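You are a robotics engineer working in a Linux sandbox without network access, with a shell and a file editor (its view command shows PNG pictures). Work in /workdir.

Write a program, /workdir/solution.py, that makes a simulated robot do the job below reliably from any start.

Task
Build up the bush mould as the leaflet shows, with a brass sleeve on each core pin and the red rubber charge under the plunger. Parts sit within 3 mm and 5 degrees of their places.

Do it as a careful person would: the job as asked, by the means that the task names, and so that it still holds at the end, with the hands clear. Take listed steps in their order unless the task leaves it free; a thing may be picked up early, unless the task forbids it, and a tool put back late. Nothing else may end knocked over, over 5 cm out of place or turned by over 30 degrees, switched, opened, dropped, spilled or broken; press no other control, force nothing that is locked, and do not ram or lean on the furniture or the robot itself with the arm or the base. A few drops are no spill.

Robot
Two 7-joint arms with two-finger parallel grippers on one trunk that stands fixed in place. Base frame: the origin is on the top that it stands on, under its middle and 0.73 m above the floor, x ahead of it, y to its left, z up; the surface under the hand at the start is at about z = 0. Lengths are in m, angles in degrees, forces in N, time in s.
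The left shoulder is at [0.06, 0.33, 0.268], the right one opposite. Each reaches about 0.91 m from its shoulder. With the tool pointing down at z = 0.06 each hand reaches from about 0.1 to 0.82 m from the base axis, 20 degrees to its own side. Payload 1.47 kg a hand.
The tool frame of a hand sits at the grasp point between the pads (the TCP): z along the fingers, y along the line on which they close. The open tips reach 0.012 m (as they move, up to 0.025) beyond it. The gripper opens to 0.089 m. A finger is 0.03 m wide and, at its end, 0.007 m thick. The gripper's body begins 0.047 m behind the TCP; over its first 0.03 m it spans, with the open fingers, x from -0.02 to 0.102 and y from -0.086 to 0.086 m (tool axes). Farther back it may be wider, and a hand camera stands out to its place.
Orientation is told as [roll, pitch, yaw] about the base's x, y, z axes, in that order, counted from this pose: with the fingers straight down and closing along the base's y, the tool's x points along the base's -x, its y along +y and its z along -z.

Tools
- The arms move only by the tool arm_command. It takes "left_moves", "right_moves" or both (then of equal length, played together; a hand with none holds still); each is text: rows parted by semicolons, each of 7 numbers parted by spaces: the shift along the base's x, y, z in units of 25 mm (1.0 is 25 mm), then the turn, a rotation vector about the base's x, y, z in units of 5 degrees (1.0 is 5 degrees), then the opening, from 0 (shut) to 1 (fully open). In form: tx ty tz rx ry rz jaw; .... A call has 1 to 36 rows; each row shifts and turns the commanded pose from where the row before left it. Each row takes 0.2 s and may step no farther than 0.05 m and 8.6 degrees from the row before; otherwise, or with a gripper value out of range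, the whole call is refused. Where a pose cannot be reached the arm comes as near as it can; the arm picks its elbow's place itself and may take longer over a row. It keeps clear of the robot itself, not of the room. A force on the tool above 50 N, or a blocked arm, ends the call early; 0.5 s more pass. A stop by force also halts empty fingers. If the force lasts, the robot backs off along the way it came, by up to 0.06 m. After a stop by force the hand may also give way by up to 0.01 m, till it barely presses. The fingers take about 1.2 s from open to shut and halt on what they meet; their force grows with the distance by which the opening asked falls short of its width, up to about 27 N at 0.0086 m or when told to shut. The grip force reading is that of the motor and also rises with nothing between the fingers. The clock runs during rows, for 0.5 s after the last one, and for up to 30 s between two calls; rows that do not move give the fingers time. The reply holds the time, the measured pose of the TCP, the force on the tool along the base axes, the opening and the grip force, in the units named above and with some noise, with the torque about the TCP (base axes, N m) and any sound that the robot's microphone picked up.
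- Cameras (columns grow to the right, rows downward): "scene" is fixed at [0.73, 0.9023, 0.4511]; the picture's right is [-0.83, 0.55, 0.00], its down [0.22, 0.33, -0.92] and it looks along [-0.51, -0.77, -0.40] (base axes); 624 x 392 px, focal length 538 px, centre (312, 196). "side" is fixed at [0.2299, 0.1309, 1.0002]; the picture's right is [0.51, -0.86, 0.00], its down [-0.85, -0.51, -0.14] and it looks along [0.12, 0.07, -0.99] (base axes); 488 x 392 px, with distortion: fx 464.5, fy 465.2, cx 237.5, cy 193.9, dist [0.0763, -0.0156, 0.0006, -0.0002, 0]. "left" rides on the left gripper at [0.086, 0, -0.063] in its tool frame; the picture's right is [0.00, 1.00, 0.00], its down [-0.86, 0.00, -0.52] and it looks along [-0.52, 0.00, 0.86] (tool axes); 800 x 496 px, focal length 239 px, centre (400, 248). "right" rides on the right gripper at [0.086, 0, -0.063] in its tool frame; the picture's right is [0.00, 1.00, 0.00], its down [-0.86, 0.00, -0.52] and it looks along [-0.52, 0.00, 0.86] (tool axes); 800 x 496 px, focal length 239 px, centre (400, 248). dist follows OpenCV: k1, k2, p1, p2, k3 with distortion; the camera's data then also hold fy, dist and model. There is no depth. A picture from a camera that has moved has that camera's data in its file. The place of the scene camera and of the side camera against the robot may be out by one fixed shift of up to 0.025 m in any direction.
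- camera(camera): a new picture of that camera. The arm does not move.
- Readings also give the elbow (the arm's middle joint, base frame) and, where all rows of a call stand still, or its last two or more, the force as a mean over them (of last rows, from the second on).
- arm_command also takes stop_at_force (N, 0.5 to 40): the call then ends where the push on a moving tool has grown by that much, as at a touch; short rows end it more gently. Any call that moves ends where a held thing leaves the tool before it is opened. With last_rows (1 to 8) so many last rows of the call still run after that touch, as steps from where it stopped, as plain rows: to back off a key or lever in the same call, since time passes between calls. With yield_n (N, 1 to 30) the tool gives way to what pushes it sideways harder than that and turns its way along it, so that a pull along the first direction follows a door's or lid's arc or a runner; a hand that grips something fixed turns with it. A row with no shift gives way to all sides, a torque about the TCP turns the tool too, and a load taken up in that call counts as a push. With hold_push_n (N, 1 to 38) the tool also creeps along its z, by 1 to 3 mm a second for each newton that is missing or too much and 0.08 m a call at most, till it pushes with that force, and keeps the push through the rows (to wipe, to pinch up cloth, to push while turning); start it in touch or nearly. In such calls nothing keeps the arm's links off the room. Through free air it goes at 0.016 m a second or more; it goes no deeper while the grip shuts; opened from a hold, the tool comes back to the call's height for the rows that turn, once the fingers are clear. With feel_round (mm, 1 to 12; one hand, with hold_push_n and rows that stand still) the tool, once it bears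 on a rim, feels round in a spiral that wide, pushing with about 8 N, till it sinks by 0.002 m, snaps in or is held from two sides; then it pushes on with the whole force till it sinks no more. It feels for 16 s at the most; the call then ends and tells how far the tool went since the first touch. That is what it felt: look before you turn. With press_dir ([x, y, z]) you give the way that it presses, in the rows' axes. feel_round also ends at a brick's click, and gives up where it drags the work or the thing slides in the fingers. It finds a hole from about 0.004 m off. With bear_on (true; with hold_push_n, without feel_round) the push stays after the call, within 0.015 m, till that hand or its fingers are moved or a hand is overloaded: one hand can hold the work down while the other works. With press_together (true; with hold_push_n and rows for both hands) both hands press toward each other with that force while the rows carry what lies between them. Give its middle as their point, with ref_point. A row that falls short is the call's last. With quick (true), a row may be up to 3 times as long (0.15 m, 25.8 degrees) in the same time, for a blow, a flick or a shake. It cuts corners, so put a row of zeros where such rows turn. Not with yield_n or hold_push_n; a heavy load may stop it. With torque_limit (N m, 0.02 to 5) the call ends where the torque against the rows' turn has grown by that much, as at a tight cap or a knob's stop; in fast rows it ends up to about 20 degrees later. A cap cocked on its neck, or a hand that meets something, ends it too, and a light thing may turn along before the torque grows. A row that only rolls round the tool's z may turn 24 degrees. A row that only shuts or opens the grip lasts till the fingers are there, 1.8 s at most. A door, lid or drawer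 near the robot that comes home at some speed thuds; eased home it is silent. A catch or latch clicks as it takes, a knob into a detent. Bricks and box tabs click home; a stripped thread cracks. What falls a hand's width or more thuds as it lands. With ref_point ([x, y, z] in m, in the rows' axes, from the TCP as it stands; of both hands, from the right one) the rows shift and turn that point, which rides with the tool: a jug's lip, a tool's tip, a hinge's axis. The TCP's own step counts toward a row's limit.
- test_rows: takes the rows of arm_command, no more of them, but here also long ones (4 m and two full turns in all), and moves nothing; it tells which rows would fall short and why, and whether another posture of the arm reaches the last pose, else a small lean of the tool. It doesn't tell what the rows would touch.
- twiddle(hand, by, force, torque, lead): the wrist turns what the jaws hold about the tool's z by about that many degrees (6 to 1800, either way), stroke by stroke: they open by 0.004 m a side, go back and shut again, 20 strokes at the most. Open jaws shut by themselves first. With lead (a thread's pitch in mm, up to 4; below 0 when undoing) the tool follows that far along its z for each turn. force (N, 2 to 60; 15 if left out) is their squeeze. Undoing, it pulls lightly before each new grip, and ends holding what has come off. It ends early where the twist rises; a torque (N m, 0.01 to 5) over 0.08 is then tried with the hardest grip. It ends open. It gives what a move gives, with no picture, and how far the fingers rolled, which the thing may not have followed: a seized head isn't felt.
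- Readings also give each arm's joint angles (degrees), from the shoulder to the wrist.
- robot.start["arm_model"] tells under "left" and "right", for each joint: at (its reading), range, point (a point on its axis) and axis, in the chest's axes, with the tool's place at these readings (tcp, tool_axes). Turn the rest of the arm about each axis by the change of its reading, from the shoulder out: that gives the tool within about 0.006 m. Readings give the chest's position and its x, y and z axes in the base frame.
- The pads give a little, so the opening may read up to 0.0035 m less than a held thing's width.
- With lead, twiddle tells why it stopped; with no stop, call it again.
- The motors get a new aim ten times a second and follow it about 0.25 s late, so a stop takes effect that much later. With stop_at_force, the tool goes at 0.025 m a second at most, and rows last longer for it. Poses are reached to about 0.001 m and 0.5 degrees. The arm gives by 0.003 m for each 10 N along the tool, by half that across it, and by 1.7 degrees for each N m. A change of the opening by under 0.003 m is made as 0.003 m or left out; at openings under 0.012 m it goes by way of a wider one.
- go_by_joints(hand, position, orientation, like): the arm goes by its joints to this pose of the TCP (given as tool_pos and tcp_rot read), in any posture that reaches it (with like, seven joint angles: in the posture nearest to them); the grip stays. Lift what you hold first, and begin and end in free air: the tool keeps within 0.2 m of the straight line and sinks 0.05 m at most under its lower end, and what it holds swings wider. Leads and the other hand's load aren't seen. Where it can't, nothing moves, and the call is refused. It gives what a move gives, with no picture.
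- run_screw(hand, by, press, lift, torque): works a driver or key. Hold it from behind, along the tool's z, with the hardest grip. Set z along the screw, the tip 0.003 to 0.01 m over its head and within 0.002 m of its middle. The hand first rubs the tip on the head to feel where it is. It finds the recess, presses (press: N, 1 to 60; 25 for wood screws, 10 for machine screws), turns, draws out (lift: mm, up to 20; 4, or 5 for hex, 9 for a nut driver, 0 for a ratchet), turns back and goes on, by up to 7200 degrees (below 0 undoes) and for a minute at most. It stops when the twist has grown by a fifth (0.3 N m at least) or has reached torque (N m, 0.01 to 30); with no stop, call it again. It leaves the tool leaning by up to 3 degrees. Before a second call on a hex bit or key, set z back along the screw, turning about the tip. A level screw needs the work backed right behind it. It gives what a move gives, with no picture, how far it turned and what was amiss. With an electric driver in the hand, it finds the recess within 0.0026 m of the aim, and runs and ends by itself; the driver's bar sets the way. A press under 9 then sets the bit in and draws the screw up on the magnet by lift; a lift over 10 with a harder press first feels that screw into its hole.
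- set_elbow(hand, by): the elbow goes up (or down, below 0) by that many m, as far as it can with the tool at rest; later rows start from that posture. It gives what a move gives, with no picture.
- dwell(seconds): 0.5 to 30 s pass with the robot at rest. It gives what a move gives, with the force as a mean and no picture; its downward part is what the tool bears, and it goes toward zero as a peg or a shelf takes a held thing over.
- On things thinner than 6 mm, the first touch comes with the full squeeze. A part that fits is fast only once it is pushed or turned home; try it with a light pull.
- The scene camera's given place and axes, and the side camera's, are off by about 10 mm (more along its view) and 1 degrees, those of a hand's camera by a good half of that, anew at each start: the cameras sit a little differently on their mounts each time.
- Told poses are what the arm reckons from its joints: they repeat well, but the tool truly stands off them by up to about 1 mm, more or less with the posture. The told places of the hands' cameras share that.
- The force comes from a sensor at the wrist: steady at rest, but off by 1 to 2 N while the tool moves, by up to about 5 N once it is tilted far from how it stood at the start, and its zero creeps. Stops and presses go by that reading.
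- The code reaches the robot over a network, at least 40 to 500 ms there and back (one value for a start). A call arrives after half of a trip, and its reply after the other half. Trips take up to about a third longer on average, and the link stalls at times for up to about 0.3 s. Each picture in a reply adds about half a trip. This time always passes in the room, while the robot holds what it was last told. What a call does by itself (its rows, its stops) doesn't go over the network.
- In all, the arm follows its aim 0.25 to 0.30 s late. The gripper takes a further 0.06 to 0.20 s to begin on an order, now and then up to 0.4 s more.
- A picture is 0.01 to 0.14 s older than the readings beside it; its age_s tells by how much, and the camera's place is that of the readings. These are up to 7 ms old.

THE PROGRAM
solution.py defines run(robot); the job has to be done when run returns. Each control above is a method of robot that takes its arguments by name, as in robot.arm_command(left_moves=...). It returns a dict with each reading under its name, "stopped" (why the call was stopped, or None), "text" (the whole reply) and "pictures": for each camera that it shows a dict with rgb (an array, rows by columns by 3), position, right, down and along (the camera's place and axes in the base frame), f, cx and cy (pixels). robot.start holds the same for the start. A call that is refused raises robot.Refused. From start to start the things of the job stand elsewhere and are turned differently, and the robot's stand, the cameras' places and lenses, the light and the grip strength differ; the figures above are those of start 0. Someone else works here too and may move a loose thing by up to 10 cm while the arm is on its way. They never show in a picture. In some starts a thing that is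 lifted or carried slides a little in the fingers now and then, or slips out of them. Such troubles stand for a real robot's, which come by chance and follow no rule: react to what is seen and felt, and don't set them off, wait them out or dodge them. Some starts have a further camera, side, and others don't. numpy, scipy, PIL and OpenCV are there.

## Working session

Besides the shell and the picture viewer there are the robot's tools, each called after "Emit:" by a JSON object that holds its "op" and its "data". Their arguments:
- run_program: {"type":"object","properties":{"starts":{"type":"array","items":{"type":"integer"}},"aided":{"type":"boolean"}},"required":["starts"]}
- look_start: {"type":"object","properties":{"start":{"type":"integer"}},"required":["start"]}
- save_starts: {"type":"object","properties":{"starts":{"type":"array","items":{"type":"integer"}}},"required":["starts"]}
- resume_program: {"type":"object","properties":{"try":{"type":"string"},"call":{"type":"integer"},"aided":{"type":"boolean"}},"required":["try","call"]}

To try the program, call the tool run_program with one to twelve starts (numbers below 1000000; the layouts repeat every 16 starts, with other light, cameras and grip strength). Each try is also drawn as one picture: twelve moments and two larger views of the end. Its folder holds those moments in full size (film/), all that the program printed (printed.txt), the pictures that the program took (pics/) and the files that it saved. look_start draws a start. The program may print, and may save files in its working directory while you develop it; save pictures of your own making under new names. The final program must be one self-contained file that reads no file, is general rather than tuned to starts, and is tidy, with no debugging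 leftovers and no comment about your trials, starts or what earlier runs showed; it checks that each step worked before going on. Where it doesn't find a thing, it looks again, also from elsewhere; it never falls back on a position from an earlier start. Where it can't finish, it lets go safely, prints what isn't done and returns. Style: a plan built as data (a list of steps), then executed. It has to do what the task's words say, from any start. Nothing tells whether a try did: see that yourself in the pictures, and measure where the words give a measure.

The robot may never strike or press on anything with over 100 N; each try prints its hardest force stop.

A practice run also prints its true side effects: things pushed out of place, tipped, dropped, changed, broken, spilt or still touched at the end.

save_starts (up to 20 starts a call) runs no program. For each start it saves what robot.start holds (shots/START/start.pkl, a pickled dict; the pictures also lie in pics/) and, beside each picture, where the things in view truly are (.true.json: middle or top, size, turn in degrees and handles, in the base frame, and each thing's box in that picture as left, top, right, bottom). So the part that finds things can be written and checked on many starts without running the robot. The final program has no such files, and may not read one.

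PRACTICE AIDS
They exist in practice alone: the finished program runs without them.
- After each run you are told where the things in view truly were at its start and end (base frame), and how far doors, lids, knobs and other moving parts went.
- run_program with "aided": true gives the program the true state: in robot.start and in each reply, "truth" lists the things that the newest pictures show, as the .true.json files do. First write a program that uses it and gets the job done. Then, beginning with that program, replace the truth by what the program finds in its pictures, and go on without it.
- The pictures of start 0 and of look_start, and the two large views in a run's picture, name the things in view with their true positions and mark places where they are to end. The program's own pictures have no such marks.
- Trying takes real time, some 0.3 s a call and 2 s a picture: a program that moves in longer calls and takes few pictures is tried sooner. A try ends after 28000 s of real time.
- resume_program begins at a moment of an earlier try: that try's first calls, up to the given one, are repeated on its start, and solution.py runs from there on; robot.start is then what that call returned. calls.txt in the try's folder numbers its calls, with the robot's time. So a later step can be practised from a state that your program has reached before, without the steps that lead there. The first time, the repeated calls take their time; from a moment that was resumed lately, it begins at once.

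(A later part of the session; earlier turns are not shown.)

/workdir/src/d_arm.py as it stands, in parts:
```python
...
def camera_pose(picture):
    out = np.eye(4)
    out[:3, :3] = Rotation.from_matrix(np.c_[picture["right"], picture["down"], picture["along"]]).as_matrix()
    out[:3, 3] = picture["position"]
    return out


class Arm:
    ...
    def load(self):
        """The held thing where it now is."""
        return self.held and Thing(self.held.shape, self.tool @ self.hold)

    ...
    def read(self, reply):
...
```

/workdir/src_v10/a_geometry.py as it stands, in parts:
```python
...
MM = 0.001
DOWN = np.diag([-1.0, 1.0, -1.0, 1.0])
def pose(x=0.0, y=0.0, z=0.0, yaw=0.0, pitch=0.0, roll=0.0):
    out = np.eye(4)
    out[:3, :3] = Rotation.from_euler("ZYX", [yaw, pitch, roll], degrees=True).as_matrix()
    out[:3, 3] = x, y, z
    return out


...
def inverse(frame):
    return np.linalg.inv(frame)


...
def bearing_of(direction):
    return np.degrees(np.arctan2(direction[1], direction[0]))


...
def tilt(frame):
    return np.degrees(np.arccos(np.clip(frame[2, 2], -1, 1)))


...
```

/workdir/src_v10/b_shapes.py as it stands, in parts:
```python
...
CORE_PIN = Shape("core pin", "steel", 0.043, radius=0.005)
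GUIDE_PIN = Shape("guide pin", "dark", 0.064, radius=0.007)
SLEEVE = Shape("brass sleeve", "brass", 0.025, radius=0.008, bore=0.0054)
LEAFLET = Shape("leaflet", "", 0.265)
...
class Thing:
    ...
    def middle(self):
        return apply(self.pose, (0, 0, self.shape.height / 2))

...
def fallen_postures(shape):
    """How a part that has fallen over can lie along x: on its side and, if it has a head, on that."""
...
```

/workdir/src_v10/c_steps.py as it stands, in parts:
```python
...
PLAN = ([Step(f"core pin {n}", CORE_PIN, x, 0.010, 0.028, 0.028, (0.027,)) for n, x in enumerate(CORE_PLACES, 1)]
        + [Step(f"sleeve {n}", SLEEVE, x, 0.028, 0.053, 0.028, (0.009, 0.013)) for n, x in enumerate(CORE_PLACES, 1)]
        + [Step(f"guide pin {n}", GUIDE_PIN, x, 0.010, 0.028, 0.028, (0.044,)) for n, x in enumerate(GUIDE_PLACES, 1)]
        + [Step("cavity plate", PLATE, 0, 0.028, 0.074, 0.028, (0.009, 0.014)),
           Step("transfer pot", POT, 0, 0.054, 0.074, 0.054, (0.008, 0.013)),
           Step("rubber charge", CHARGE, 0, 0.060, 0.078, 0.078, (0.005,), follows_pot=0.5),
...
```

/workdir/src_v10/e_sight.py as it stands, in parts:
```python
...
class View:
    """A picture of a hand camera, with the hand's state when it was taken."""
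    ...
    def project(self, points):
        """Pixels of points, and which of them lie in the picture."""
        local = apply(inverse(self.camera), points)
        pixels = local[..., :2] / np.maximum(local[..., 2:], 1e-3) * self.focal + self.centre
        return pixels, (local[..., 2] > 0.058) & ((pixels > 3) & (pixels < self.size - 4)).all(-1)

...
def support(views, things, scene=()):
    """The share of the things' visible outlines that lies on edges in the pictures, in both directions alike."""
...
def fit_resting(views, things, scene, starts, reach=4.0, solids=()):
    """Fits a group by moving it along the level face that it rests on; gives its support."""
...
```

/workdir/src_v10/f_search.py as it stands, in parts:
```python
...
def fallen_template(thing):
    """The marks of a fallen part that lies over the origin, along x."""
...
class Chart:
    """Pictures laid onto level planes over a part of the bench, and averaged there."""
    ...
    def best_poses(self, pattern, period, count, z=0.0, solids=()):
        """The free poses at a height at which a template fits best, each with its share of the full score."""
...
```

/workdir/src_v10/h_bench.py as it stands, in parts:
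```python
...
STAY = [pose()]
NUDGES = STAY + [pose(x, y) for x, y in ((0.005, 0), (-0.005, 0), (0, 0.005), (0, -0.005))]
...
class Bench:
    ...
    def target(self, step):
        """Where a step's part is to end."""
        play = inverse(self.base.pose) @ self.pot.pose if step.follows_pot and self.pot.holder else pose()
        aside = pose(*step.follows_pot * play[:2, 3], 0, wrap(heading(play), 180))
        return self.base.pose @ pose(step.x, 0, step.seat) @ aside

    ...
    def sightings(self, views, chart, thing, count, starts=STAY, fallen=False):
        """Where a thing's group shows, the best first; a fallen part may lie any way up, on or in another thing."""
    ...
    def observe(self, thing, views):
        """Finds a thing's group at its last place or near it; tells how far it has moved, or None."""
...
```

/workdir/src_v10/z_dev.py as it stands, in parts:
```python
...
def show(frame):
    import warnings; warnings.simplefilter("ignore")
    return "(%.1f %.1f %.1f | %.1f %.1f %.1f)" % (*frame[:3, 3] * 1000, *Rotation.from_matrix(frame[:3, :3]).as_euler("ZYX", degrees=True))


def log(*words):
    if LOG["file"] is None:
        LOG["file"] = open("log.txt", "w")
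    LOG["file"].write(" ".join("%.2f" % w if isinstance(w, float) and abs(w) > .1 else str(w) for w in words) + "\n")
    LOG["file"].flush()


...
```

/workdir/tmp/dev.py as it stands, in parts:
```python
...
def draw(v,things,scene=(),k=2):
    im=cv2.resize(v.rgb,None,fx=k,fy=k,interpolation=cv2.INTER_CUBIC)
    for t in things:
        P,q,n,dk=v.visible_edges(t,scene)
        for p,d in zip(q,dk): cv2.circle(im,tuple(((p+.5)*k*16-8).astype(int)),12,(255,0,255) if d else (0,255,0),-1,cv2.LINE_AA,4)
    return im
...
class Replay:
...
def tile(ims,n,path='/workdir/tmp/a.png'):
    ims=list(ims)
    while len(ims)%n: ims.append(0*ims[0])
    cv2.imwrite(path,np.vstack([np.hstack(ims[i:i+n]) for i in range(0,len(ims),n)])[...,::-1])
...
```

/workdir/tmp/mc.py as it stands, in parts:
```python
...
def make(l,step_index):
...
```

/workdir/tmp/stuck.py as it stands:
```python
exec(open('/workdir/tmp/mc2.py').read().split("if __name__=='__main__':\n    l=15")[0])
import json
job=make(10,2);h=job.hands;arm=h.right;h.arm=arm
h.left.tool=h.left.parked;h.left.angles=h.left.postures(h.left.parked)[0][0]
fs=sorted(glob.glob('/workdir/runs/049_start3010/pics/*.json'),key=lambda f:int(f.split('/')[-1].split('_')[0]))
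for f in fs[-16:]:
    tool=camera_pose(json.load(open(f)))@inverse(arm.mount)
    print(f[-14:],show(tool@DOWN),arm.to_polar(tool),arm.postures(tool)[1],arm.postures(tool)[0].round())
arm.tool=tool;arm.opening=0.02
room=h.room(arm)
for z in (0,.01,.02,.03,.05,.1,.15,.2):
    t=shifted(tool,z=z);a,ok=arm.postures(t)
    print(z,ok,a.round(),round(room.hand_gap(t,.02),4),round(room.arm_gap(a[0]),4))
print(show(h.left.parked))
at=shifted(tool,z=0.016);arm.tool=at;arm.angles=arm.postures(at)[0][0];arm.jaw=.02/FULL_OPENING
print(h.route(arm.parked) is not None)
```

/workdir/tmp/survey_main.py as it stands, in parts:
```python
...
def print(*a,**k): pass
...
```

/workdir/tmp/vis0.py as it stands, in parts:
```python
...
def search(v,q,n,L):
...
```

```bash
cd /workdir && cat src/e_sight.py; sed -n 1,223p src/b_shapes.py
```

```text
# ---------------------------------------------------------------------------------------------------
# Seeing: fitting known outlines to the pictures of the hand cameras
# ---------------------------------------------------------------------------------------------------

def spread(x, y, z, roll, pitch, yaw):
    """How far a pose may be off, in millimetres and degrees."""
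    return np.r_[np.array([x, y, z]) * MM, np.radians([roll, pitch, yaw])]


STANDING = spread(15, 15, 0.5, 0.2, 0.2, 8)
STANDING_ROD = spread(15, 15, 0.5, 0.2, 0.2, 0.01)
LEANING_ROD = spread(15, 15, 10, 0.01, 20, 8)
CAMERA_MOUNT = spread(6, 6, 8, 0.6, 0.6, 0.6)


class View:
    """A picture of a hand camera, with the hand's state when it was taken."""

    def __init__(self, picture, arm):
        self.arm, self.tool, self.opening, self.load = arm, arm.tool, arm.opening, arm.load
        self.focal, self.centre = picture["f"], np.array([picture["cx"], picture["cy"]]) - 0.5
        self.image = cv2.GaussianBlur(picture["rgb"].astype(np.float32), (0, 0), 0.7)
        self.size = np.array(self.image.shape[1::-1])
        log_view(self, picture)  #DEV

    @property
    def camera(self):
        return self.tool @ self.arm.mount

    def project(self, points):
        """Pixels of points, and which of them lie in the picture."""
        local = apply(inverse(self.camera), points)
        pixels = local[..., :2] / np.maximum(local[..., 2:], 1e-3) * self.focal + self.centre
        return pixels, (local[..., 2] > 0.058) & ((pixels > 3) & (pixels < self.size - 4)).all(-1)

    def behind_hand(self, points, grown=1.5 * MM):
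        back = inverse(self.tool)
        eye, points = apply(back, self.camera[:3, 3]), apply(back, points)
        hidden = np.zeros(len(points), bool)
        for low, high in finger_boxes(self.opening) + [PALM_BOX]:
            hidden |= crosses_box(eye, points, np.array(low) - grown, np.array(high) + grown)
        return hidden

    def covered(self, points, grown=1.5 * MM):
        """Which points lie behind the hand or what it holds."""
        hidden = self.behind_hand(points, grown)
        return hidden | self.load.hides(self.camera[:3, 3], points, grown) if self.load else hidden

    def sample(self, pixels):
        pixels = pixels.astype(np.float32)
        return cv2.remap(self.image, pixels[..., 0], pixels[..., 1], cv2.INTER_LINEAR, borderMode=cv2.BORDER_REPLICATE)

    def visible_edges(self, thing, scene):
        """The unhidden outline of a thing: its points, their pixels, the normals there, the darker sides."""
        eye = self.camera[:3, 3]
        step = np.clip(5 * np.linalg.norm(thing.middle - eye) / self.focal, 0.002, 0.008)
        points, directions, dark_left = outline(thing.shape, apply(inverse(thing.pose), eye), step)
        points, directions = apply(thing.pose, points), directions @ thing.pose[:3, :3].T
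        pixels, seen = self.project(points)
        run = self.project(points + 0.1 * MM * directions)[0] - pixels
        seen &= np.linalg.norm(run, axis=1) > 0.3 * 0.1 * MM * self.focal / np.linalg.norm(points - eye, axis=1)
        if seen.any():
            seen &= ~(self.behind_hand(points, 0.5 * MM) if thing is self.arm.held else self.covered(points))
            if not (thing.shape.radius or thing.shape.rounding):
                seen &= ~thing.hides(eye, points)
            for other in scene:
                if other not in (thing, self.arm.held) and np.linalg.norm(other.middle - thing.middle) < 0.2:
                    seen &= ~other.hides(eye, points)
        normals = unit(run[seen])[:, ::-1] * (-1, 1)
        return points[seen], pixels[seen], normals, dark_left[seen]

    def find_edges(self, pixels, normals, dark_left, reach):
        """How far along each normal the likeliest edge lies, and how plain it is (0 to 1)."""
        offsets = np.arange(-2 * reach - 1.5, 2 * reach + 1.6, 0.5)
        lines = pixels[:, None] + offsets[:, None] * normals[:, None]
        sideways = normals[:, None, ::-1] * (1, -1)
        profile = sum(self.sample(lines + side * sideways) for side in (-1.2, 0, 1.2)) / 3
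        change = profile[:, 2:] - profile[:, :-2]
        slope = np.linalg.norm(change, axis=2)
        before, here, after = slope[:, :-2], slope[:, 1:-1], slope[:, 2:]
        contrast = here / (profile[:, 2:-2].mean(2) + 60)
        plain = contrast ** 2 / (contrast ** 2 + 0.035 ** 2) * ((here >= before) & (here > after))
        plain *= ~dark_left[:, None] | (change[:, 1:-1].sum(2) > 0)
        places = offsets[2:-2] + 0.25 * (before - after) / np.minimum(before - 2 * here + after, -1e-6)
        liking = plain * np.minimum(contrast, 0.4) ** 0.3 * np.exp(-0.5 * (offsets[2:-2] / reach) ** 2)
        best = np.arange(len(pixels)), liking.argmax(1)
        return np.where(plain[best] > 0, places[best], 0), plain[best]


@dataclass
class Unknown:
    """Things that move as one, with the pivot and the spread of their doubtful pose."""
    things: list
    pivot: np.ndarray
    spread: np.ndarray
    moved: np.ndarray = field(default_factory=lambda: np.zeros(6))

    def move(self, step):
        motion = self.pivot @ twist(step) @ inverse(self.pivot)
        self.pivot, self.moved = motion @ self.pivot, self.moved + step
        for thing in self.things:
            thing.pose = motion @ thing.pose


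def resting(things):
    """The doubt about a group that rests on something level."""
    root = things[0]
    return Unknown(things, pose(*root.middle[:2], root.pose[2, 3], heading(root.pose)),
                   STANDING_ROD if root.shape.radius and root.upright else STANDING)


def fit(views, unknowns, scene=(), reach=6.0, calibrate=None):
    """Draws the outlines of things onto the edges in pictures; an arm's camera mount may be fitted as well."""
    count = 6 * len(unknowns) + 6
    stiffness = np.concatenate([unknown.spread for unknown in unknowns] + [CAMERA_MOUNT]) ** -2.0
    mount_moved = np.zeros(6)
    for reach in np.r_[np.geomspace(reach, 1.2, 2 + int(2 * np.log2(reach))), 1.2]:
        rates, misses, weights = [], [], []
        for (index, unknown), view in itertools.product(enumerate(unknowns), views):
            for thing in unknown.things:
                points, pixels, normals, dark_left = view.visible_edges(thing, scene)
                if len(points) < 4:
                    continue
                miss, plain = view.find_edges(pixels, normals, dark_left, reach)
                local = apply(inverse(view.camera), points)
                pull = np.c_[normals * view.focal, -((pixels - view.centre) * normals).sum(1)] / local[:, 2:]
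                turned = pull @ view.camera[:3, :3].T @ unknown.pivot[:3, :3]
                rate, levers = np.zeros((len(points), count)), apply(inverse(unknown.pivot), points)
                rate[:, 6 * index:6 * index + 6] = np.c_[turned, np.cross(levers, turned)]
                if view.arm is calibrate:
                    rate[:, -6:] = -np.c_[pull, np.cross(local, pull)]
                rates.append(rate)
                misses.append(miss)
                weights.append(plain)
        if not rates:
            return
        rates, misses, weights = np.vstack(rates), np.concatenate(misses), np.concatenate(weights)
        moved, step = np.concatenate([unknown.moved for unknown in unknowns] + [mount_moved]), np.zeros(count)
        for scale in np.array([1.0, 0.7, 0.5, 0.4, 0.4]) * reach:
            trust = weights / (1 + ((misses - rates @ step) / scale) ** 2) ** 2 / (1 + reach / 2) ** 2
            step = np.linalg.solve(rates.T @ (rates * trust[:, None]) + np.diag(stiffness),
                                   rates.T @ (trust * misses) - stiffness * moved)
        for index, unknown in enumerate(unknowns):
            unknown.move(step[6 * index:6 * index + 6])
        if calibrate:
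            calibrate.mount, mount_moved = calibrate.mount @ twist(step[-6:]), mount_moved + step[-6:]


def support(views, things, scene=()):
    """The share of the things' visible outlines that lies on edges in the pictures, in both directions alike."""
    total, count = 0.0, 4
    for view in views:
        met, expected = np.zeros((2, 2)), 0.5 * np.eye(2)
        for thing in things:
            _, pixels, normals, dark_left = view.visible_edges(thing, scene)
            if len(pixels):
                miss, plain = view.find_edges(pixels, normals, dark_left, 1.0)
                met += normals.T @ (normals * (plain * np.exp(-0.5 * miss ** 2))[:, None])
                expected += normals.T @ normals
        total += (np.trace(expected) - 1) * np.sqrt(max(np.linalg.det(met), 0) / np.linalg.det(expected))
        count += np.trace(expected) - 1
    return float(total / count)


def move_group(things, frame):
    motion = frame @ inverse(things[0].pose)
    for thing in things:
        thing.pose = motion @ thing.pose


def best_fit(views, things, scene, pivot, doubt, starts, reach, solids=()):
    """Fits a group from several starts about a pivot; keeps the best result outside the solids, gives its support."""
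    before, results = things[0].pose, []
    for start in starts:
        move_group(things, pivot @ start @ inverse(pivot) @ before)
        fit(views, [Unknown(things, pivot @ start, doubt)], scene, reach)
        possible = not any(things[0].overlaps(solid) for solid in solids)
        results.append((support(views, things, scene) if possible else 0.0, things[0].pose))
    share, frame = max(results, key=lambda result: result[0])
    move_group(things, frame)
    return share


def fit_resting(views, things, scene, starts, reach=4.0, solids=()):
    """Fits a group by moving it along the level face that it rests on; gives its support."""
    before, doubt = things[0].pose, resting(things)
    share = best_fit(views, things, scene, doubt.pivot, doubt.spread, starts, reach, solids)
    after = things[0].pose @ inverse(before) @ doubt.pivot
    move_group(things, pose(*after[:2, 3], doubt.pivot[2, 3], heading(after)) @ inverse(doubt.pivot) @ before)
    return share


def fit_leaning(views, rod, scene, solids):
    """Fits a lying rod as one that leans on something, with either end down; gives its support."""
    shape, middle = rod.shape, rod.middle
    starts = [pose(z=shape.radius + shape.height / 2 * abs(np.sin(np.radians(slope))) - middle[2], pitch=slope)
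              for slope in (-45, -30, -15, 15, 30, 45)]
    pivot = pose(*middle, bearing_of(rod.pose[:, 2]))
    share = best_fit(views, [rod], scene, pivot, LEANING_ROD, starts, 5.0, solids)
    rod.pose = pose(*rod.middle, bearing_of(rod.pose[:, 2]), tilt(rod.pose)) @ pose(z=-shape.height / 2)
    return share if rod.bottom > -0.003 else 0.0


# ---------------------------------------------------------------------------------------------------
# The things on the bench; each one's frame lies under its middle, x along its length
# ---------------------------------------------------------------------------------------------------

@dataclass(frozen=True)
class Shape:
    name: str
    colour: str
    height: float
    boxes: tuple = ()   # length, width, bottom, top; the topmost last
    holes: tuple = ()   # x, y, radius
    pocket: tuple = ()  # length, width
    rounding: float = 0.0
    radius: float = 0.0
    bore: float = 0.0

    @property
    def width(self):
        return 2 * self.radius or self.boxes[-1][1]

    @property
    def length(self):
        return 2 * self.radius or self.boxes[-1][0]


CORE_PLACES, GUIDE_PLACES = (-0.034, 0.0, 0.034), (-0.069, 0.069)
CORE_STORE = ((-0.042, -0.023), (0.0, -0.023), (0.042, -0.023))
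GUIDE_STORE = ((-0.028, 0.023), (0.028, 0.023))
STORE_FLOOR, CHAMFER, TAPER = 0.004, 0.001, 0.0012

GUIDE_HOLES = tuple((x, 0, 0.0073) for x in GUIDE_PLACES)
BASE = Shape("base", "dark", 0.028, ((0.170, 0.080, 0, 0.028),),
             GUIDE_HOLES + tuple((x, 0, 0.00525) for x in CORE_PLACES))
PLATE = Shape("cavity plate", "steel", 0.026, ((0.170, 0.054, 0, 0.026),),
              GUIDE_HOLES + tuple((x, 0, 0.013) for x in CORE_PLACES))
POT = Shape("transfer pot", "blue", 0.024, ((0.170, 0.054, 0, 0.024),), GUIDE_HOLES, (0.092, 0.030))
CHARGE = Shape("rubber charge", "red", 0.011, ((0.078, 0.022, 0, 0.011),), rounding=0.002)
PLUNGER = Shape("plunger", "steel", 0.027, ((0.090, 0.028, 0, 0.017), (0.104, 0.042, 0.017, 0.027)))
BLOCK = Shape("pin block", "", 0.018, ((0.125, 0.080, 0, 0.018),),
              tuple((*at, 0.006) for at in CORE_STORE) + tuple((*at, 0.008) for at in GUIDE_STORE))
CORE_PIN = Shape("core pin", "steel", 0.043, radius=0.005)
GUIDE_PIN = Shape("guide pin", "dark", 0.064, radius=0.007)
SLEEVE = Shape("brass sleeve", "brass", 0.025, radius=0.008, bore=0.0054)
LEAFLET = Shape("leaflet", "", 0.265)
STORES = {CORE_PIN: CORE_STORE, GUIDE_PIN: GUIDE_STORE}


def on_leaflet(x, up):
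    """The point of the leaflet's leaning face that lies so far up from its foot."""
    return np.array([x, -0.0965 + up * np.cos(np.radians(62)), up * np.sin(np.radians(62))])


def far_end(frame):
    """Which way along its x a thing runs away from the robot: 1 or -1."""
    return 1 if frame[:3, 0] @ frame[:3, 3] > 0 else -1


LEAFLET_RULES = (0.0, 0.009, 0.096, 0.184, 0.270, 0.301)


def straight_edges(shape):
    if shape is LEAFLET:
        return ([(on_leaflet(-0.2, up), on_leaflet(0.2, up)) for up in LEAFLET_RULES]
                + [(on_leaflet(x, 0.009), on_leaflet(x, 0.27)) for x in (-0.21, -0.201, 0, 0.201, 0.21)])
    boxes = shape.boxes + ((shape.pocket + (shape.height, shape.height),) if shape.pocket else ())
    edges = []
    for length, width, bottom, top in boxes:
        ends = np.unique(corners((-length / 2, -width / 2, bottom), (length / 2, width / 2, top)), axis=0)
        edges += [(a, b) for a, b in itertools.combinations(ends, 2) if np.count_nonzero(a != b) == 1]
    return edges


def along_edges(edges, step):
    """Points along straight edges, and the edges' directions there."""
    points = [spaced(a, b, step) for a, b in edges]
    return (np.vstack([(row[1:] + row[:-1]) / 2 for row in points]),
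            np.vstack([unit(np.diff(row, axis=0)) for row in points]))


def along_loop(loop, step):
    """Evenly spaced points along a closed line, and its directions there."""
    loop = np.vstack([loop, loop[:1]])
    run = np.r_[0, np.cumsum(np.linalg.norm(np.diff(loop, axis=0), axis=1))]
    at = np.linspace(0, run[-1], max(10, int(run[-1] / step)), endpoint=False) + 1e-6
    segment = np.searchsorted(run, at) - 1
    directions = unit(loop[segment + 1] - loop[segment])
    return loop[segment] + directions * (at - run[segment])[:, None], directions


def hole_mouth(x, y, z, radius, eye):
    """The rim of a chamfered bore as it shows from an eye, drawn on the face around it."""
    throat = circle(x, y, z - CHAMFER, radius, 32)
    seen = throat + (eye - throat) * CHAMFER / max(eye[2] - z + CHAMFER, 0.005) - (x, y, z)
    out = np.linalg.norm(seen, axis=1, keepdims=True)
    return seen * np.minimum(1, (radius + CHAMFER) / out) + (x, y, z)


def silhouette(shape, eye):
    """The outer line of a rod or a rounded box as it shows from an eye."""
    if shape.radius:
        taper, length = (0.0, 0.0) if shape.bore else (TAPER, 0.0025)
        hull = np.vstack([circle(0, 0, z, shape.radius - inset, 40) for z, inset in
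                          ((0, taper), (length, 0), (shape.height - length, 0), (shape.height, taper))])
    else:
        half = np.array([shape.length, shape.width, shape.height]) / 2 - shape.rounding
        ball = np.vstack([circle(0, 0, np.sin(up), np.cos(up), 12) for up in np.radians(range(-90, 91, 18))])
        hull = (corners(-half, half)[:, None] + shape.rounding * ball).reshape(-1, 3) + (0, 0, shape.height / 2)
    ahead = unit(np.array([0, 0, shape.height / 2]) - eye)
    across = np.linalg.svd(ahead[None])[2][1:]
    flat = (hull - eye) @ across.T / ((hull - eye) @ ahead)[:, None]
    return hull[cv2.convexHull(flat.astype(np.float32), returnPoints=False)[:, 0]]


def outline(shape, eye, step):
    """The edges that can show from an eye: points, directions and whether the left side is the darker one."""
    if shape.radius or shape.rounding:
        parts = [(*along_loop(silhouette(shape, eye), step / 2), False)]
        for z, facing in ((shape.height, 1), (0.0, -1)):
            if shape.radius and facing * (eye[2] - z) > 0.3 * np.hypot(*eye[:2]):
                end = circle(0, 0, z, shape.bore or shape.radius - TAPER, 32)[::facing]
                parts.append((*along_loop(end, step / 2), bool(shape.bore)))
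    else:
        parts = [(*along_edges(straight_edges(shape), step * (3 if shape is LEAFLET else 1)), False)]
        if eye[2] > shape.height:
            parts += [(*along_loop(hole_mouth(x, y, shape.height, radius, eye), step), True)
                      for x, y, radius in shape.holes]
    return (np.vstack([part[0] for part in parts]), np.vstack([part[1] for part in parts]),
            np.concatenate([np.full(len(part[0]), part[2]) for part in parts]))


def crosses_box(eye, points, low, high):
    """Which of the sight lines from an eye to points pass through a box."""
    rays = points - eye + 1e-12
    near, far = (np.asarray(low) - eye) / rays, (np.asarray(high) - eye) / rays
    return np.maximum(np.minimum(near, far).max(1), 0) < np.minimum(np.maximum(near, far).min(1), 1)


def crosses_rod(eye, points, radius, bottom, top):
    rays = points - eye + 1e-12
    limits = np.sort(np.c_[(bottom - eye[2]) / rays[:, 2], (top - eye[2]) / rays[:, 2]], axis=1).clip(0, 1)
    nearest = np.clip(-(rays[:, :2] @ eye[:2]) / (rays[:, :2] ** 2).sum(1), *limits.T)
    return (limits[:, 0] < limits[:, 1]) & (np.linalg.norm(eye[:2] + nearest[:, None] * rays[:, :2], axis=1) < radius)


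@dataclass(eq=False)
class Thing:
    shape: Shape
    pose: np.ndarray
    holder: object = None  # the block or the base that it is set into

    @property
    def middle(self):
        return apply(self.pose, (0, 0, self.shape.height / 2))

    @property
    def bottom(self):
        return self.skin()[:, 2].min()

    @property
    def top(self):
        return self.skin()[:, 2].max()

    @property
    def upright(self):
        return tilt(self.pose) < 20

    def contains(self, points, grown=0.0):
        shape, local = self.shape, apply(inverse(self.pose), points)
        aside = (np.linalg.norm(local[..., :2], axis=-1) - shape.radius if shape.radius else
                 (np.abs(local[..., :2]) - (shape.length / 2, shape.width / 2)).max(-1))
        return np.maximum(aside, np.abs(local[..., 2] - shape.height / 2) - shape.height / 2) < grown

    def overlaps(self, other):
        return self.shape is not LEAFLET and (other.contains(self.skin(), -0.003).any() or other.contains(self.middle))

    def hides(self, eye, points, grown=0.0):
        """Which points are hidden from an eye by this thing, taken so much larger."""
        shape, back = self.shape, inverse(self.pose)
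        eye, points = apply(back, eye), apply(back, points)
        if shape.radius:
            return crosses_rod(eye, points, shape.radius + grown + 0.3 * MM, 0, shape.height)
        hidden, inset = np.zeros(len(points), bool), 0.2 * MM + shape.rounding / 3 - grown
        for length, width, bottom, top in shape.boxes:
            half = np.array([length, width]) / 2 - inset
            hidden |= crosses_box(eye, points, (*-half, bottom + inset), (*half, top - inset))
        if shape.pocket:
            half = np.array(shape.pocket) / 2
            inside = (np.abs(points[:, :2]) < half).all(1) & (points[:, 2] > 0.004)
            hidden &= ~(inside & crosses_box(eye, points, (*-half, shape.height - 0.1 * MM), (*half, shape.height)))
        return hidden

    def skin(self):
        """Points all over its surface."""
        shape = self.shape
        if shape is LEAFLET:
            far, ups = far_end(self.pose), np.linspace(0, 0.301, 26)
            face = [spaced(on_leaflet(-0.215 * far, up), on_leaflet(0.6 * far, up), 0.012) for up in ups]
            cheek = [spaced(row[0], (row[0, 0], 0.1, row[0, 2]), 0.012) for row in face]
            return apply(self.pose, np.vstack(face + cheek))
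        if shape.radius:
            return apply(self.pose, np.vstack([circle(0, 0, z, shape.radius, 10)
                                               for z in np.linspace(0, shape.height, 10)]))
        points = [along_edges(straight_edges(shape), 0.005)[0]]
        points += [spaced((-shape.length / 2, y, shape.height), (shape.length / 2, y, shape.height), 0.007)
                   for y in np.arange(-shape.width / 2, shape.width / 2, 0.007)]
        return apply(self.pose, np.vstack(points))


def settled(shape, turn):
    """A thing's pose when it is turned so and rests on the level, with its middle over the origin."""
    thing = Thing(shape, turn)
    return shifted(turn, *-thing.middle[:2], -thing.bottom)


def fallen_postures(shape):
    """How a part that has fallen over can lie along x: on its side and, if it has a head, on that."""
    if shape.radius:
        return [settled(shape, pose(pitch=90))]
    foot, head = shape.boxes[0], shape.boxes[-1]
    side = np.degrees(np.arctan2(head[2] or 1, (head[1] - foot[1]) / 2))
    return [settled(shape, pose(roll=roll)) for roll in ([side] if head is foot else [side, 180])]
```

```bash
cd /workdir && cat > tmp/l1.py <<'EOF'
exec(open('/workdir/tmp/mc2.py').read().split("if __name__=='__main__':\n    l=15")[0])
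import json
D='/workdir/runs/049_start3010/pics/'
meta=pickle.load(open('/workdir/runs/050_start3010/views.pkl','rb'))
mount=[m['mount'] for m in meta if m['arm']=='left'][-1];told=inverse(meta[0]['tool'])@camera_pose(meta[0]['pic'])
def view(n,opening=0.02):
    p=json.load(open(D+'%03d_left.json'%n));p['rgb']=cv2.imread(D+'%03d_left.png'%n)[...,::-1].copy()
    arm=types.SimpleNamespace(mount=mount,tool=camera_pose(p)@inverse(told),load=None,opening=opening,held=None,hold=None)
    return View(p,arm)
if __name__=='__main__':
    ims=[]
    for n in (76,82,88,90,93,97,99,102):
        v=view(n);q=v.project(np.array([[.355,.159,.023]]))[0][0].astype(int);print(n,q,show(v.tool@DOWN))
        im=cv2.copyMakeBorder(v.rgb,80,80,80,80,0)[q[1]:q[1]+160,q[0]:q[0]+160] if 0<q[0]<800 and 0<q[1]<496 else np.zeros((160,160,3),np.uint8)
        ims.append(cv2.resize(im,None,fx=2,fy=2,interpolation=cv2.INTER_CUBIC))
    tile(ims,4)
EOF
python tmp/l1.py
```

```text
76 [371 254] (343.5 142.7 86.7 | 138.6 -7.2 -0.4)
82 [366 289] (342.6 143.3 57.9 | 138.6 -6.8 -0.4)
88 [315 180] (290.2 107.1 180.2 | 146.4 -0.1 -0.1)
90 [463 216] (401.1 128.2 159.9 | 56.8 0.4 0.1)
93 [482 168] (278.7 161.1 159.7 | -123.7 0.0 0.1)
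97 [337 189] (311.0 114.7 181.6 | 149.8 -0.1 -0.1)
99 [475 195] (419.4 143.7 160.4 | 60.0 0.3 0.2)
102 [468 192] (296.6 169.1 160.9 | -120.4 0.1 -0.2)
```

View /workdir/tmp/a.png

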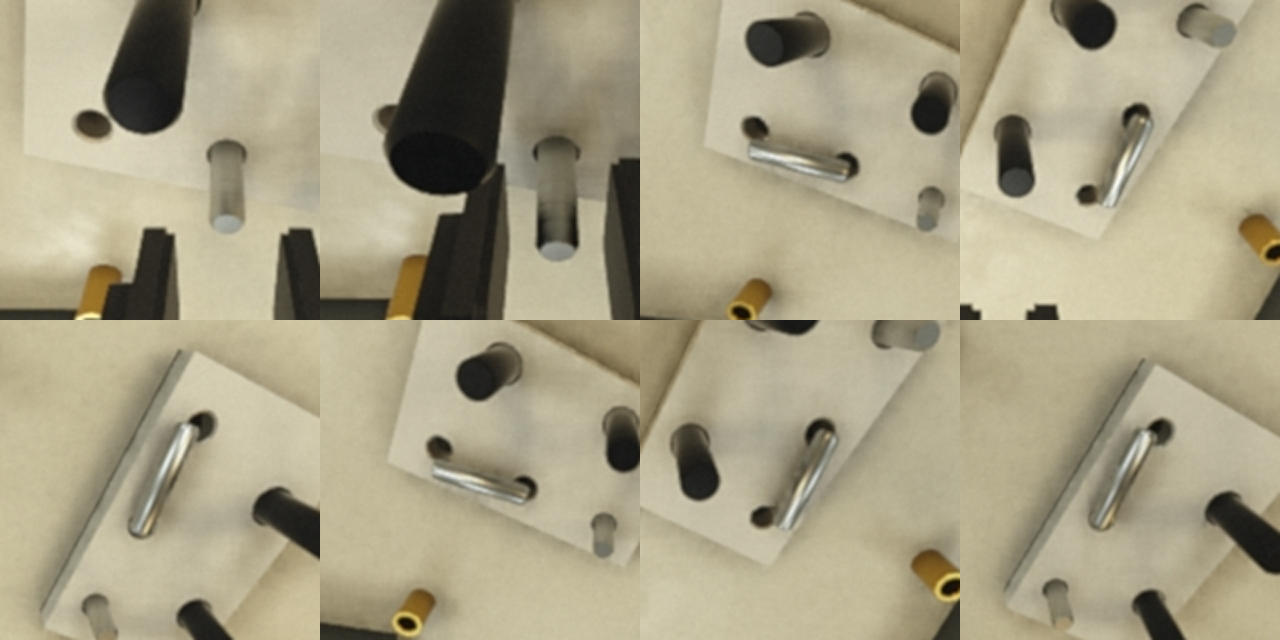

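```bash
cd /workdir && cat > tmp/l2.py <<'EOF'
exec(open('/workdir/tmp/l1.py').read().split("if __name__=='__main__':\n    ims")[0])
def setup():
    job=make(10,0);b=job.bench
    pins=[t for t in b.things if t.shape is CORE_PIN];pins.sort(key=lambda t:-t.middle[0])
    pins[0].holder=None;pins[0].pose=b.target(PLAN[0]);pins[0].holder=b.base
    t=pins[1];t.holder=None;t.pose=pose(.343,.143,0);b.missing=[t]
    return job,b,t
if __name__=='__main__':
  for ns,within in (((88,90,93),0.2),((97,99,102),0.03)):
    job,b,t=setup();V=[view(n) for n in ns];b.observe(b.block,V);print(show(b.block.pose))
    c=np.array([.355,.159]);chart=Chart(V,(c-within,c+within),0.0015)
    for s in b.sightings(V,chart,t,5 if within>.1 else 2,NUDGES,fallen=True)[:5]: print(Thing(t.shape,s.pose).middle,round(tilt(s.pose)),round(s.support,2),round(s.score,2),s.convinces)
    t.pose=pose(.355,.159,.018,0)@fallen_postures(CORE_PIN)[0]
    best=max(((fit_resting(V,[t],b.scene+[t],NUDGES),t.pose) for yaw in range(0,180,15) for t.pose in [pose(.355,.159,.018,yaw)@fallen_postures(CORE_PIN)[0]]),key=lambda r:r[0]);t.pose=best[1];print('best',best[0],t.middle,[round(support([v],[t],b.scene),2) for v in V])
  ims=[]
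  for v in V:
    q=v.project(np.array([[.355,.159,.023]]))[0][0].astype(int);k=5
    ims.append(draw(v,[t],b.scene,k)[(q[1]-40)*k:(q[1]+40)*k,(q[0]-40)*k:(q[0]+40)*k])
  tile(ims,3)
EOF
python tmp/l2.py
```

```text
(225.0 20.0 0.0 | -158.0 0.0 0.0)
[0.285 0.355 0.021] 0 0.61 0.45 True
[0.392 0.122 0.047] 0 0.45 0.51 False
[0.353 0.162 0.005] 90 0.51 0.35 False
[0.28  0.039 0.039] 0 0.32 0.46 False
[0.282 0.285 0.005] 90 0.42 0.34 False
best 0.5649511809023261 [0.357 0.158 0.023] [0.57, 0.53, 0.49]
(225.0 20.0 0.0 | -158.0 0.0 0.0)
[0.351 0.16  0.005] 90 0.48 0.35 False
[0.329 0.233 0.032] 0 0.23 0.6 False
[0.255 0.057 0.025] 0 0.16 0.6 False
[0.368 0.184 0.005] 90 0.32 0.26 False
[0.216 0.041 0.025] 0 0.09 0.6 False
best 0.5657635496014859 [0.356 0.158 0.023] [0.51, 0.58, 0.51]
```

View /workdir/tmp/a.png

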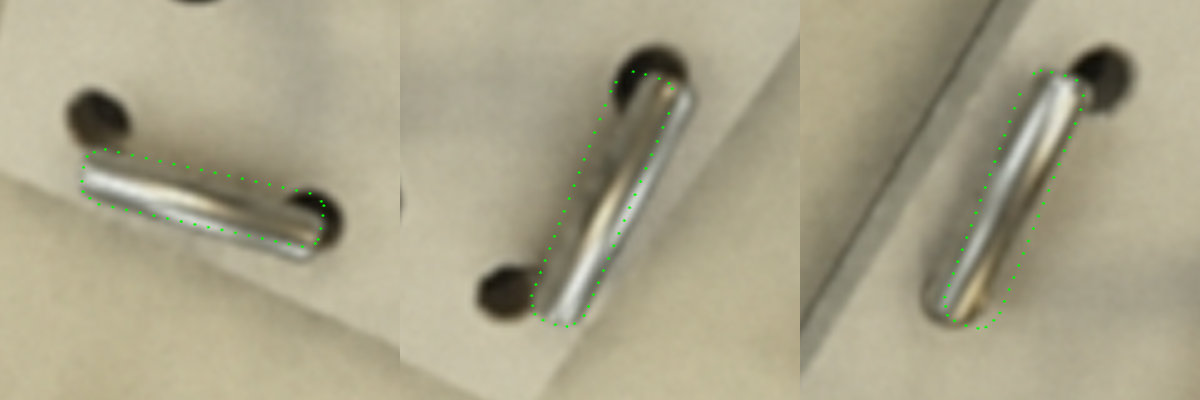

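```bash
cd /workdir && sed -i 's/job=make(10,0)/job=make(2,0)/' tmp/l2.py && sed -i 's/job=make(10,2)/job=make(2,2)/' tmp/stuck.py && python tmp/l2.py; python tmp/stuck.py | tail -1; grep calibrate runs/050_start3010/log.txt
```

```text
(354.1 125.8 0.0 | -146.5 0.0 0.0)
[0.29  0.336 0.031] 0 0.77 0.6 True
[0.285 0.353 0.032] 90 0.62 0.37 True
[0.358 0.156 0.023] 90 0.56 0.4 True
[0.286 0.351 0.033] 90 0.61 0.36 True
[ 0.428 -0.024  0.005] 90 0.55 0.35 False
best 0.5649511809023261 [0.357 0.158 0.023] [0.57, 0.53, 0.49]
(354.1 125.8 -0.0 | -146.5 0.0 0.0)
[0.29  0.336 0.031] 0 0.77 0.6 True
[0.358 0.156 0.023] 90 0.53 0.42 False
[0.341 0.145 0.025] 0 0.27 0.6 False
[0.376 0.168 0.025] 0 0.22 0.6 False
[0.36  0.168 0.023] 90 0.38 0.26 False
best 0.5657635496014859 [0.356 0.158 0.023] [0.51, 0.58, 0.51]
True
calibrate left (87.5 -2.2 -60.0 | -0.2 -31.7 0.1) (263.8 358.3 -0.0 | 138.9 -0.0 -0.1) [0.82, 0.8, 0.89, 0.91, 0.91]
```

View /workdir/tmp/a.png

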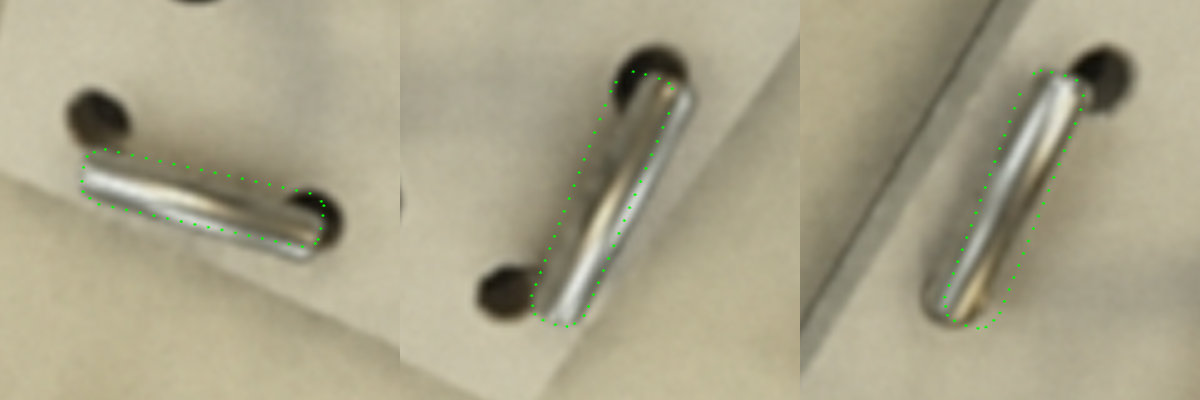

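```bash
cd /workdir && cat > tmp/l3.py <<'EOF'
exec(open('/workdir/tmp/l2.py').read().split("if __name__=='__main__':\n  for ns")[0])
for ns in ((88,90,93),(97,99,102)):
    job,b,t=setup();V=[view(n) for n in ns];b.observe(b.block,V);R=[]
    for yaw in range(30,62,2):
      for dy in np.arange(-4,4.1,1)*MM:
        for dx in (-.0015,0,.0015):
            t.pose=pose(.355,.159,.018,yaw)@pose(dx,dy)@fallen_postures(CORE_PIN)[0];R.append((support(V,[t],b.scene),yaw,dx*1000,dy*1000))
    R.sort(reverse=True);print([tuple(np.round(r,2).tolist()) for r in R[:8]])
    for reach in (1.5,2,4):
        _,yaw,dx,dy=R[0];t.pose=pose(.355,.159,.018,yaw)@pose(dx*MM,dy*MM)@fallen_postures(CORE_PIN)[0]
        print(reach,fit_resting(V,[t],b.scene+[t],STAY,reach),t.middle,bearing_of(t.pose[:,2]))
    _,yaw,dx,dy=R[0];t.pose=pose(.355,.159,.018,yaw)@pose(dx*MM,dy*MM)@fallen_postures(CORE_PIN)[0]
ims=[]
for v in V:
    q=v.project(np.array([[.355,.159,.023]]))[0][0].astype(int);k=5
    ims.append(draw(v,[t],b.scene,k)[(q[1]-40)*k:(q[1]+40)*k,(q[0]-40)*k:(q[0]+40)*k])
tile(ims,3)
EOF
python tmp/l3.py
```

```text
[(0.6, 40.0, 1.5, 1.0), (0.59, 38.0, 1.5, 1.0), (0.58, 42.0, 1.5, 0.0), (0.58, 42.0, 1.5, 1.0), (0.57, 40.0, 1.5, 0.0), (0.56, 46.0, 0.0, -2.0), (0.56, 36.0, 1.5, 1.0), (0.55, 38.0, 0.0, 1.0)]
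1.5 0.6496506591157123 [0.355 0.16  0.023] 39.08071924838471
2 0.6474553950080896 [0.355 0.16  0.023] 39.90523028855934
4 0.6466262624359103 [0.355 0.16  0.023] 39.997908733472734
[(0.58, 40.0, 0.0, 1.0), (0.57, 42.0, 0.0, 0.0), (0.57, 42.0, 0.0, -2.0), (0.56, 40.0, 0.0, 0.0), (0.56, 42.0, 0.0, 1.0), (0.55, 44.0, 0.0, 1.0), (0.55, 44.0, 0.0, 0.0), (0.55, 48.0, 0.0, -1.0)]
1.5 0.584176100075198 [0.355 0.16  0.023] 40.95791929708552
2 0.5841449377692528 [0.355 0.16  0.023] 40.99370643709364
4 0.587638512699918 [0.355 0.16  0.023] 40.95400207060276
```

View /workdir/tmp/a.png

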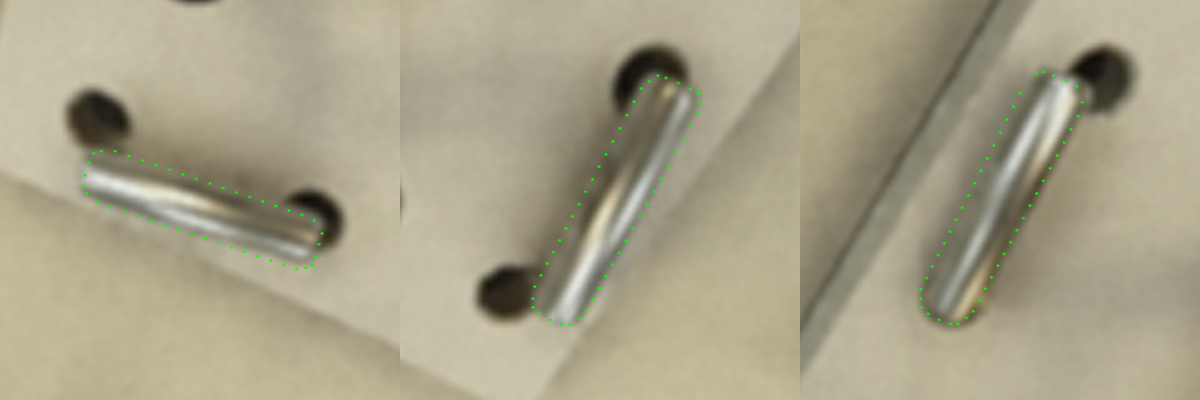

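```bash
cd /workdir && grep -c '^close' runs/*/log.txt | grep -v ':0' | tr '\n' ' '; echo; grep -h '^close' runs/0[3-5]*/log.txt | grep -E 'pin|sleeve' | grep -E '\]l' | cut -c1-150 | head -90
```

```text
runs/007_start3/log.txt:6 runs/008_start3/log.txt:12 runs/008_start6/log.txt:12 runs/008_start8/log.txt:9 runs/012_start2/log.txt:5 runs/012_start4/log.txt:2 runs/013_start13/log.txt:14 runs/013_start2/log.txt:7 runs/013_start4/log.txt:15 runs/013_start6/log.txt:6 runs/014_start35/log.txt:1 runs/014_start40/log.txt:1 runs/014_start43/log.txt:2 runs/014_start46/log.txt:1 runs/016_start39/log.txt:6 runs/019_start48/log.txt:3 runs/019_start55/log.txt:1 runs/019_start57/log.txt:1 runs/022_start55/log.txt:1 runs/024_start55/log.txt:3 runs/025_start50/log.txt:1 runs/025_start61/log.txt:1 runs/029_start1003/log.txt:1 runs/033_start55/log.txt:1 runs/040_start2015/log.txt:1 runs/041_start2015/log.txt:15 runs/042_start2015/log.txt:130 runs/043_start2015/log.txt:1 runs/045_start2010/log.txt:10 runs/046_start2010/log.txt:6 runs/047_start2015/log.txt:2 runs/050_start3010/log.txt:2 
close brass sleeve [315, 239, 12]u 0.76*0.83 [313, 244, 8]l 0.36*0.58 [264, 359, 40]uS 0.18*0.60
```

```bash
cd /workdir && cat > tmp/l4.py <<'EOF'
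exec(open('/workdir/tmp/mc2.py').read().split("if __name__=='__main__':\n    l=15")[0])
import re
FINE=[pose(x,y,yaw=yaw) for x,y in ((0,0),(.0025,0),(-.0025,0),(0,.0025),(0,-.0025)) for yaw in (0,7,-7)]
runs=sorted(glob.glob('/workdir/runs/*/log.txt'))[int(sys.argv[1])::2]
for f in runs:
    L=open(f).read().splitlines();run=f.split('/')[-2]
    hits=[i for i,l in enumerate(L) if l.startswith('close') and re.search('pin [\\[]|sleeve',l)]
    if not hits: continue
    try: R=Replay(run)
    except Exception as e: print(run,'skip',e);continue
    for i in hits[:8]:
        vs=[int(l.split()[1]) for l in L[:i] if l.startswith('    view')][-3:]
        try: got=[R.get(k) for k in vs]
        except Exception as e: print(run,'skip',repr(e));break
        V=[g[0] for g in got];sc=got[-1][1];shape=next(s for s in (CORE_PIN,GUIDE_PIN,SLEEVE) if s.name in L[i])
        m=re.search(r'\[(-?\d+), (-?\d+), (-?\d+)\]l',L[i])
        if not m: continue
        c=np.array([int(x) for x in m.groups()])*MM;t=Thing(shape,fallen_postures(shape)[0]);z=max(round(c[2]-shape.radius,3),0)
        chart=Chart(V,(c[:2]-.008,c[:2]+.008),0.0015);solids=[s for s in sc if s.shape is not LEAFLET]
        for frame,score in chart.best_poses(fallen_template(t),180,1,z,solids):
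            t.pose=frame@t.pose;a=fit_resting(V,[t],sc+[t],NUDGES,4.0,solids);m0=t.middle
            b=fit_resting(V,[t],sc+[t],FINE,2.0,solids)
            print(run,vs,shape.name,c,'score %.2f  %.2f -> %.2f  moved %.1f'%(score,a,b,np.linalg.norm(t.middle-m0)*1000),flush=True)
EOF
(python tmp/l4.py 0 > tmp/s0.txt 2>&1) & python tmp/l4.py 1 > tmp/s1.txt 2>&1; wait; cat tmp/s0.txt tmp/s1.txt | sort
```

```text
012_start2 [101, 102, 103] brass sleeve [0.371 0.42  0.008] score 0.61  0.82 -> 0.82  moved 0.0
012_start2 [21, 22, 23] core pin [0.393 0.159 0.023] score 0.51  0.70 -> 0.71  moved 0.3
012_start2 [62, 63, 64] brass sleeve [0.345 0.193 0.008] score 0.61  0.82 -> 0.83  moved 0.0
012_start2 [86, 87, 88] brass sleeve [0.322 0.442 0.008] score 0.59  0.84 -> 0.84  moved 0.0
012_start2 [94, 95, 96] brass sleeve [0.322 0.441 0.008] score 0.60  0.85 -> 0.85  moved 0.0
012_start4 [21, 22, 23] core pin [0.34  0.164 0.023] score 0.41  0.62 -> 0.74  moved 3.4
012_start4 [59, 60, 61] brass sleeve [0.463 0.413 0.008] score 0.55  0.81 -> 0.81  moved 0.0
013_start13 [21, 22, 23] core pin [0.371 0.08  0.023] score 0.20  0.38 -> 0.39  moved 0.1
013_start13 [61, 62, 63] brass sleeve [ 0.356 -0.04   0.034] score 0.34  0.29 -> 0.31  moved 1.5
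013_start13 [78, 79, 80] brass sleeve [ 0.919 -0.057  0.008] score 0.32  0.42 -> 0.44  moved 0.1
013_start13 [87, 88, 89] brass sleeve [ 0.912 -0.054  0.008] score 0.30  0.46 -> 0.46  moved 0.2
013_start2 [55, 56, 57] brass sleeve [0.363 0.198 0.008] score 0.64  0.73 -> 0.73  moved 0.0
013_start2 [81, 82, 83] brass sleeve [0.302 0.462 0.008] score 0.67  0.80 -> 0.80  moved 0.0
013_start2 [91, 92, 93] brass sleeve [0.336 0.446 0.008] score 0.66  0.81 -> 0.81  moved 0.0
013_start4 [110, 111, 112] guide pin [0.376 0.107 0.025] score 0.45  0.61 -> 0.60  moved 0.6
013_start4 [129, 130, 131] guide pin [0.496 0.032 0.007] score 0.32  0.38 -> 0.41  moved 2.6
013_start4 [132, 133, 134] guide pin [0.374 0.109 0.025] score 0.36  0.41 -> 0.43  moved 1.0
013_start4 [145, 146, 147] guide pin [0.689 0.187 0.007] score 0.31  0.54 -> 0.53  moved 0.1
013_start4 [20, 21, 22] core pin [0.308 0.136 0.005] score 0.33  0.47 -> 0.46  moved 0.1
013_start4 [30, 31, 32] core pin [0.338 0.145 0.023] score 0.42  0.72 -> 0.76  moved 1.0
013_start4 [72, 73, 74] brass sleeve [0.331 0.47  0.008] score 0.64  0.81 -> 0.81  moved 0.0
013_start6 [108, 109, 110] guide pin [0.388 0.059 0.025] score 0.66  0.78 -> 0.79  moved 0.0
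013_start6 [21, 22, 23] core pin [0.385 0.088 0.023] score 0.22  0.35 -> 0.36  moved 0.3
013_start6 [55, 56, 57] brass sleeve [ 0.669 -0.079  0.008] score 0.63  0.78 -> 0.81  moved 0.2
013_start6 [86, 87, 88] brass sleeve [0.48  0.119 0.008] score 0.63  0.81 -> 0.81  moved 0.0
014_start43 [50, 51, 52] brass sleeve [0.415 0.162 0.008] score 0.56  0.40 -> 0.44  moved 0.5
014_start43 [70, 71, 72] brass sleeve [0.44  0.157 0.008] score 0.76  0.79 -> 0.79  moved 0.0
019_start48 [52, 53, 54] brass sleeve [0.32  0.151 0.008] score 0.77  0.84 -> 0.84  moved 0.0
019_start57 [43, 44, 45] brass sleeve [0.497 0.358 0.008] score 0.49  0.48 -> 0.48  moved 0.0
029_start1003 [52, 53, 54] brass sleeve [0.485 0.136 0.008] score 0.55  0.39 -> 0.43  moved 4.3
050_start3010 [44, 45, 46] brass sleeve [0.313 0.244 0.008] score 0.58  0.37 -> 0.38  moved 0.7
```

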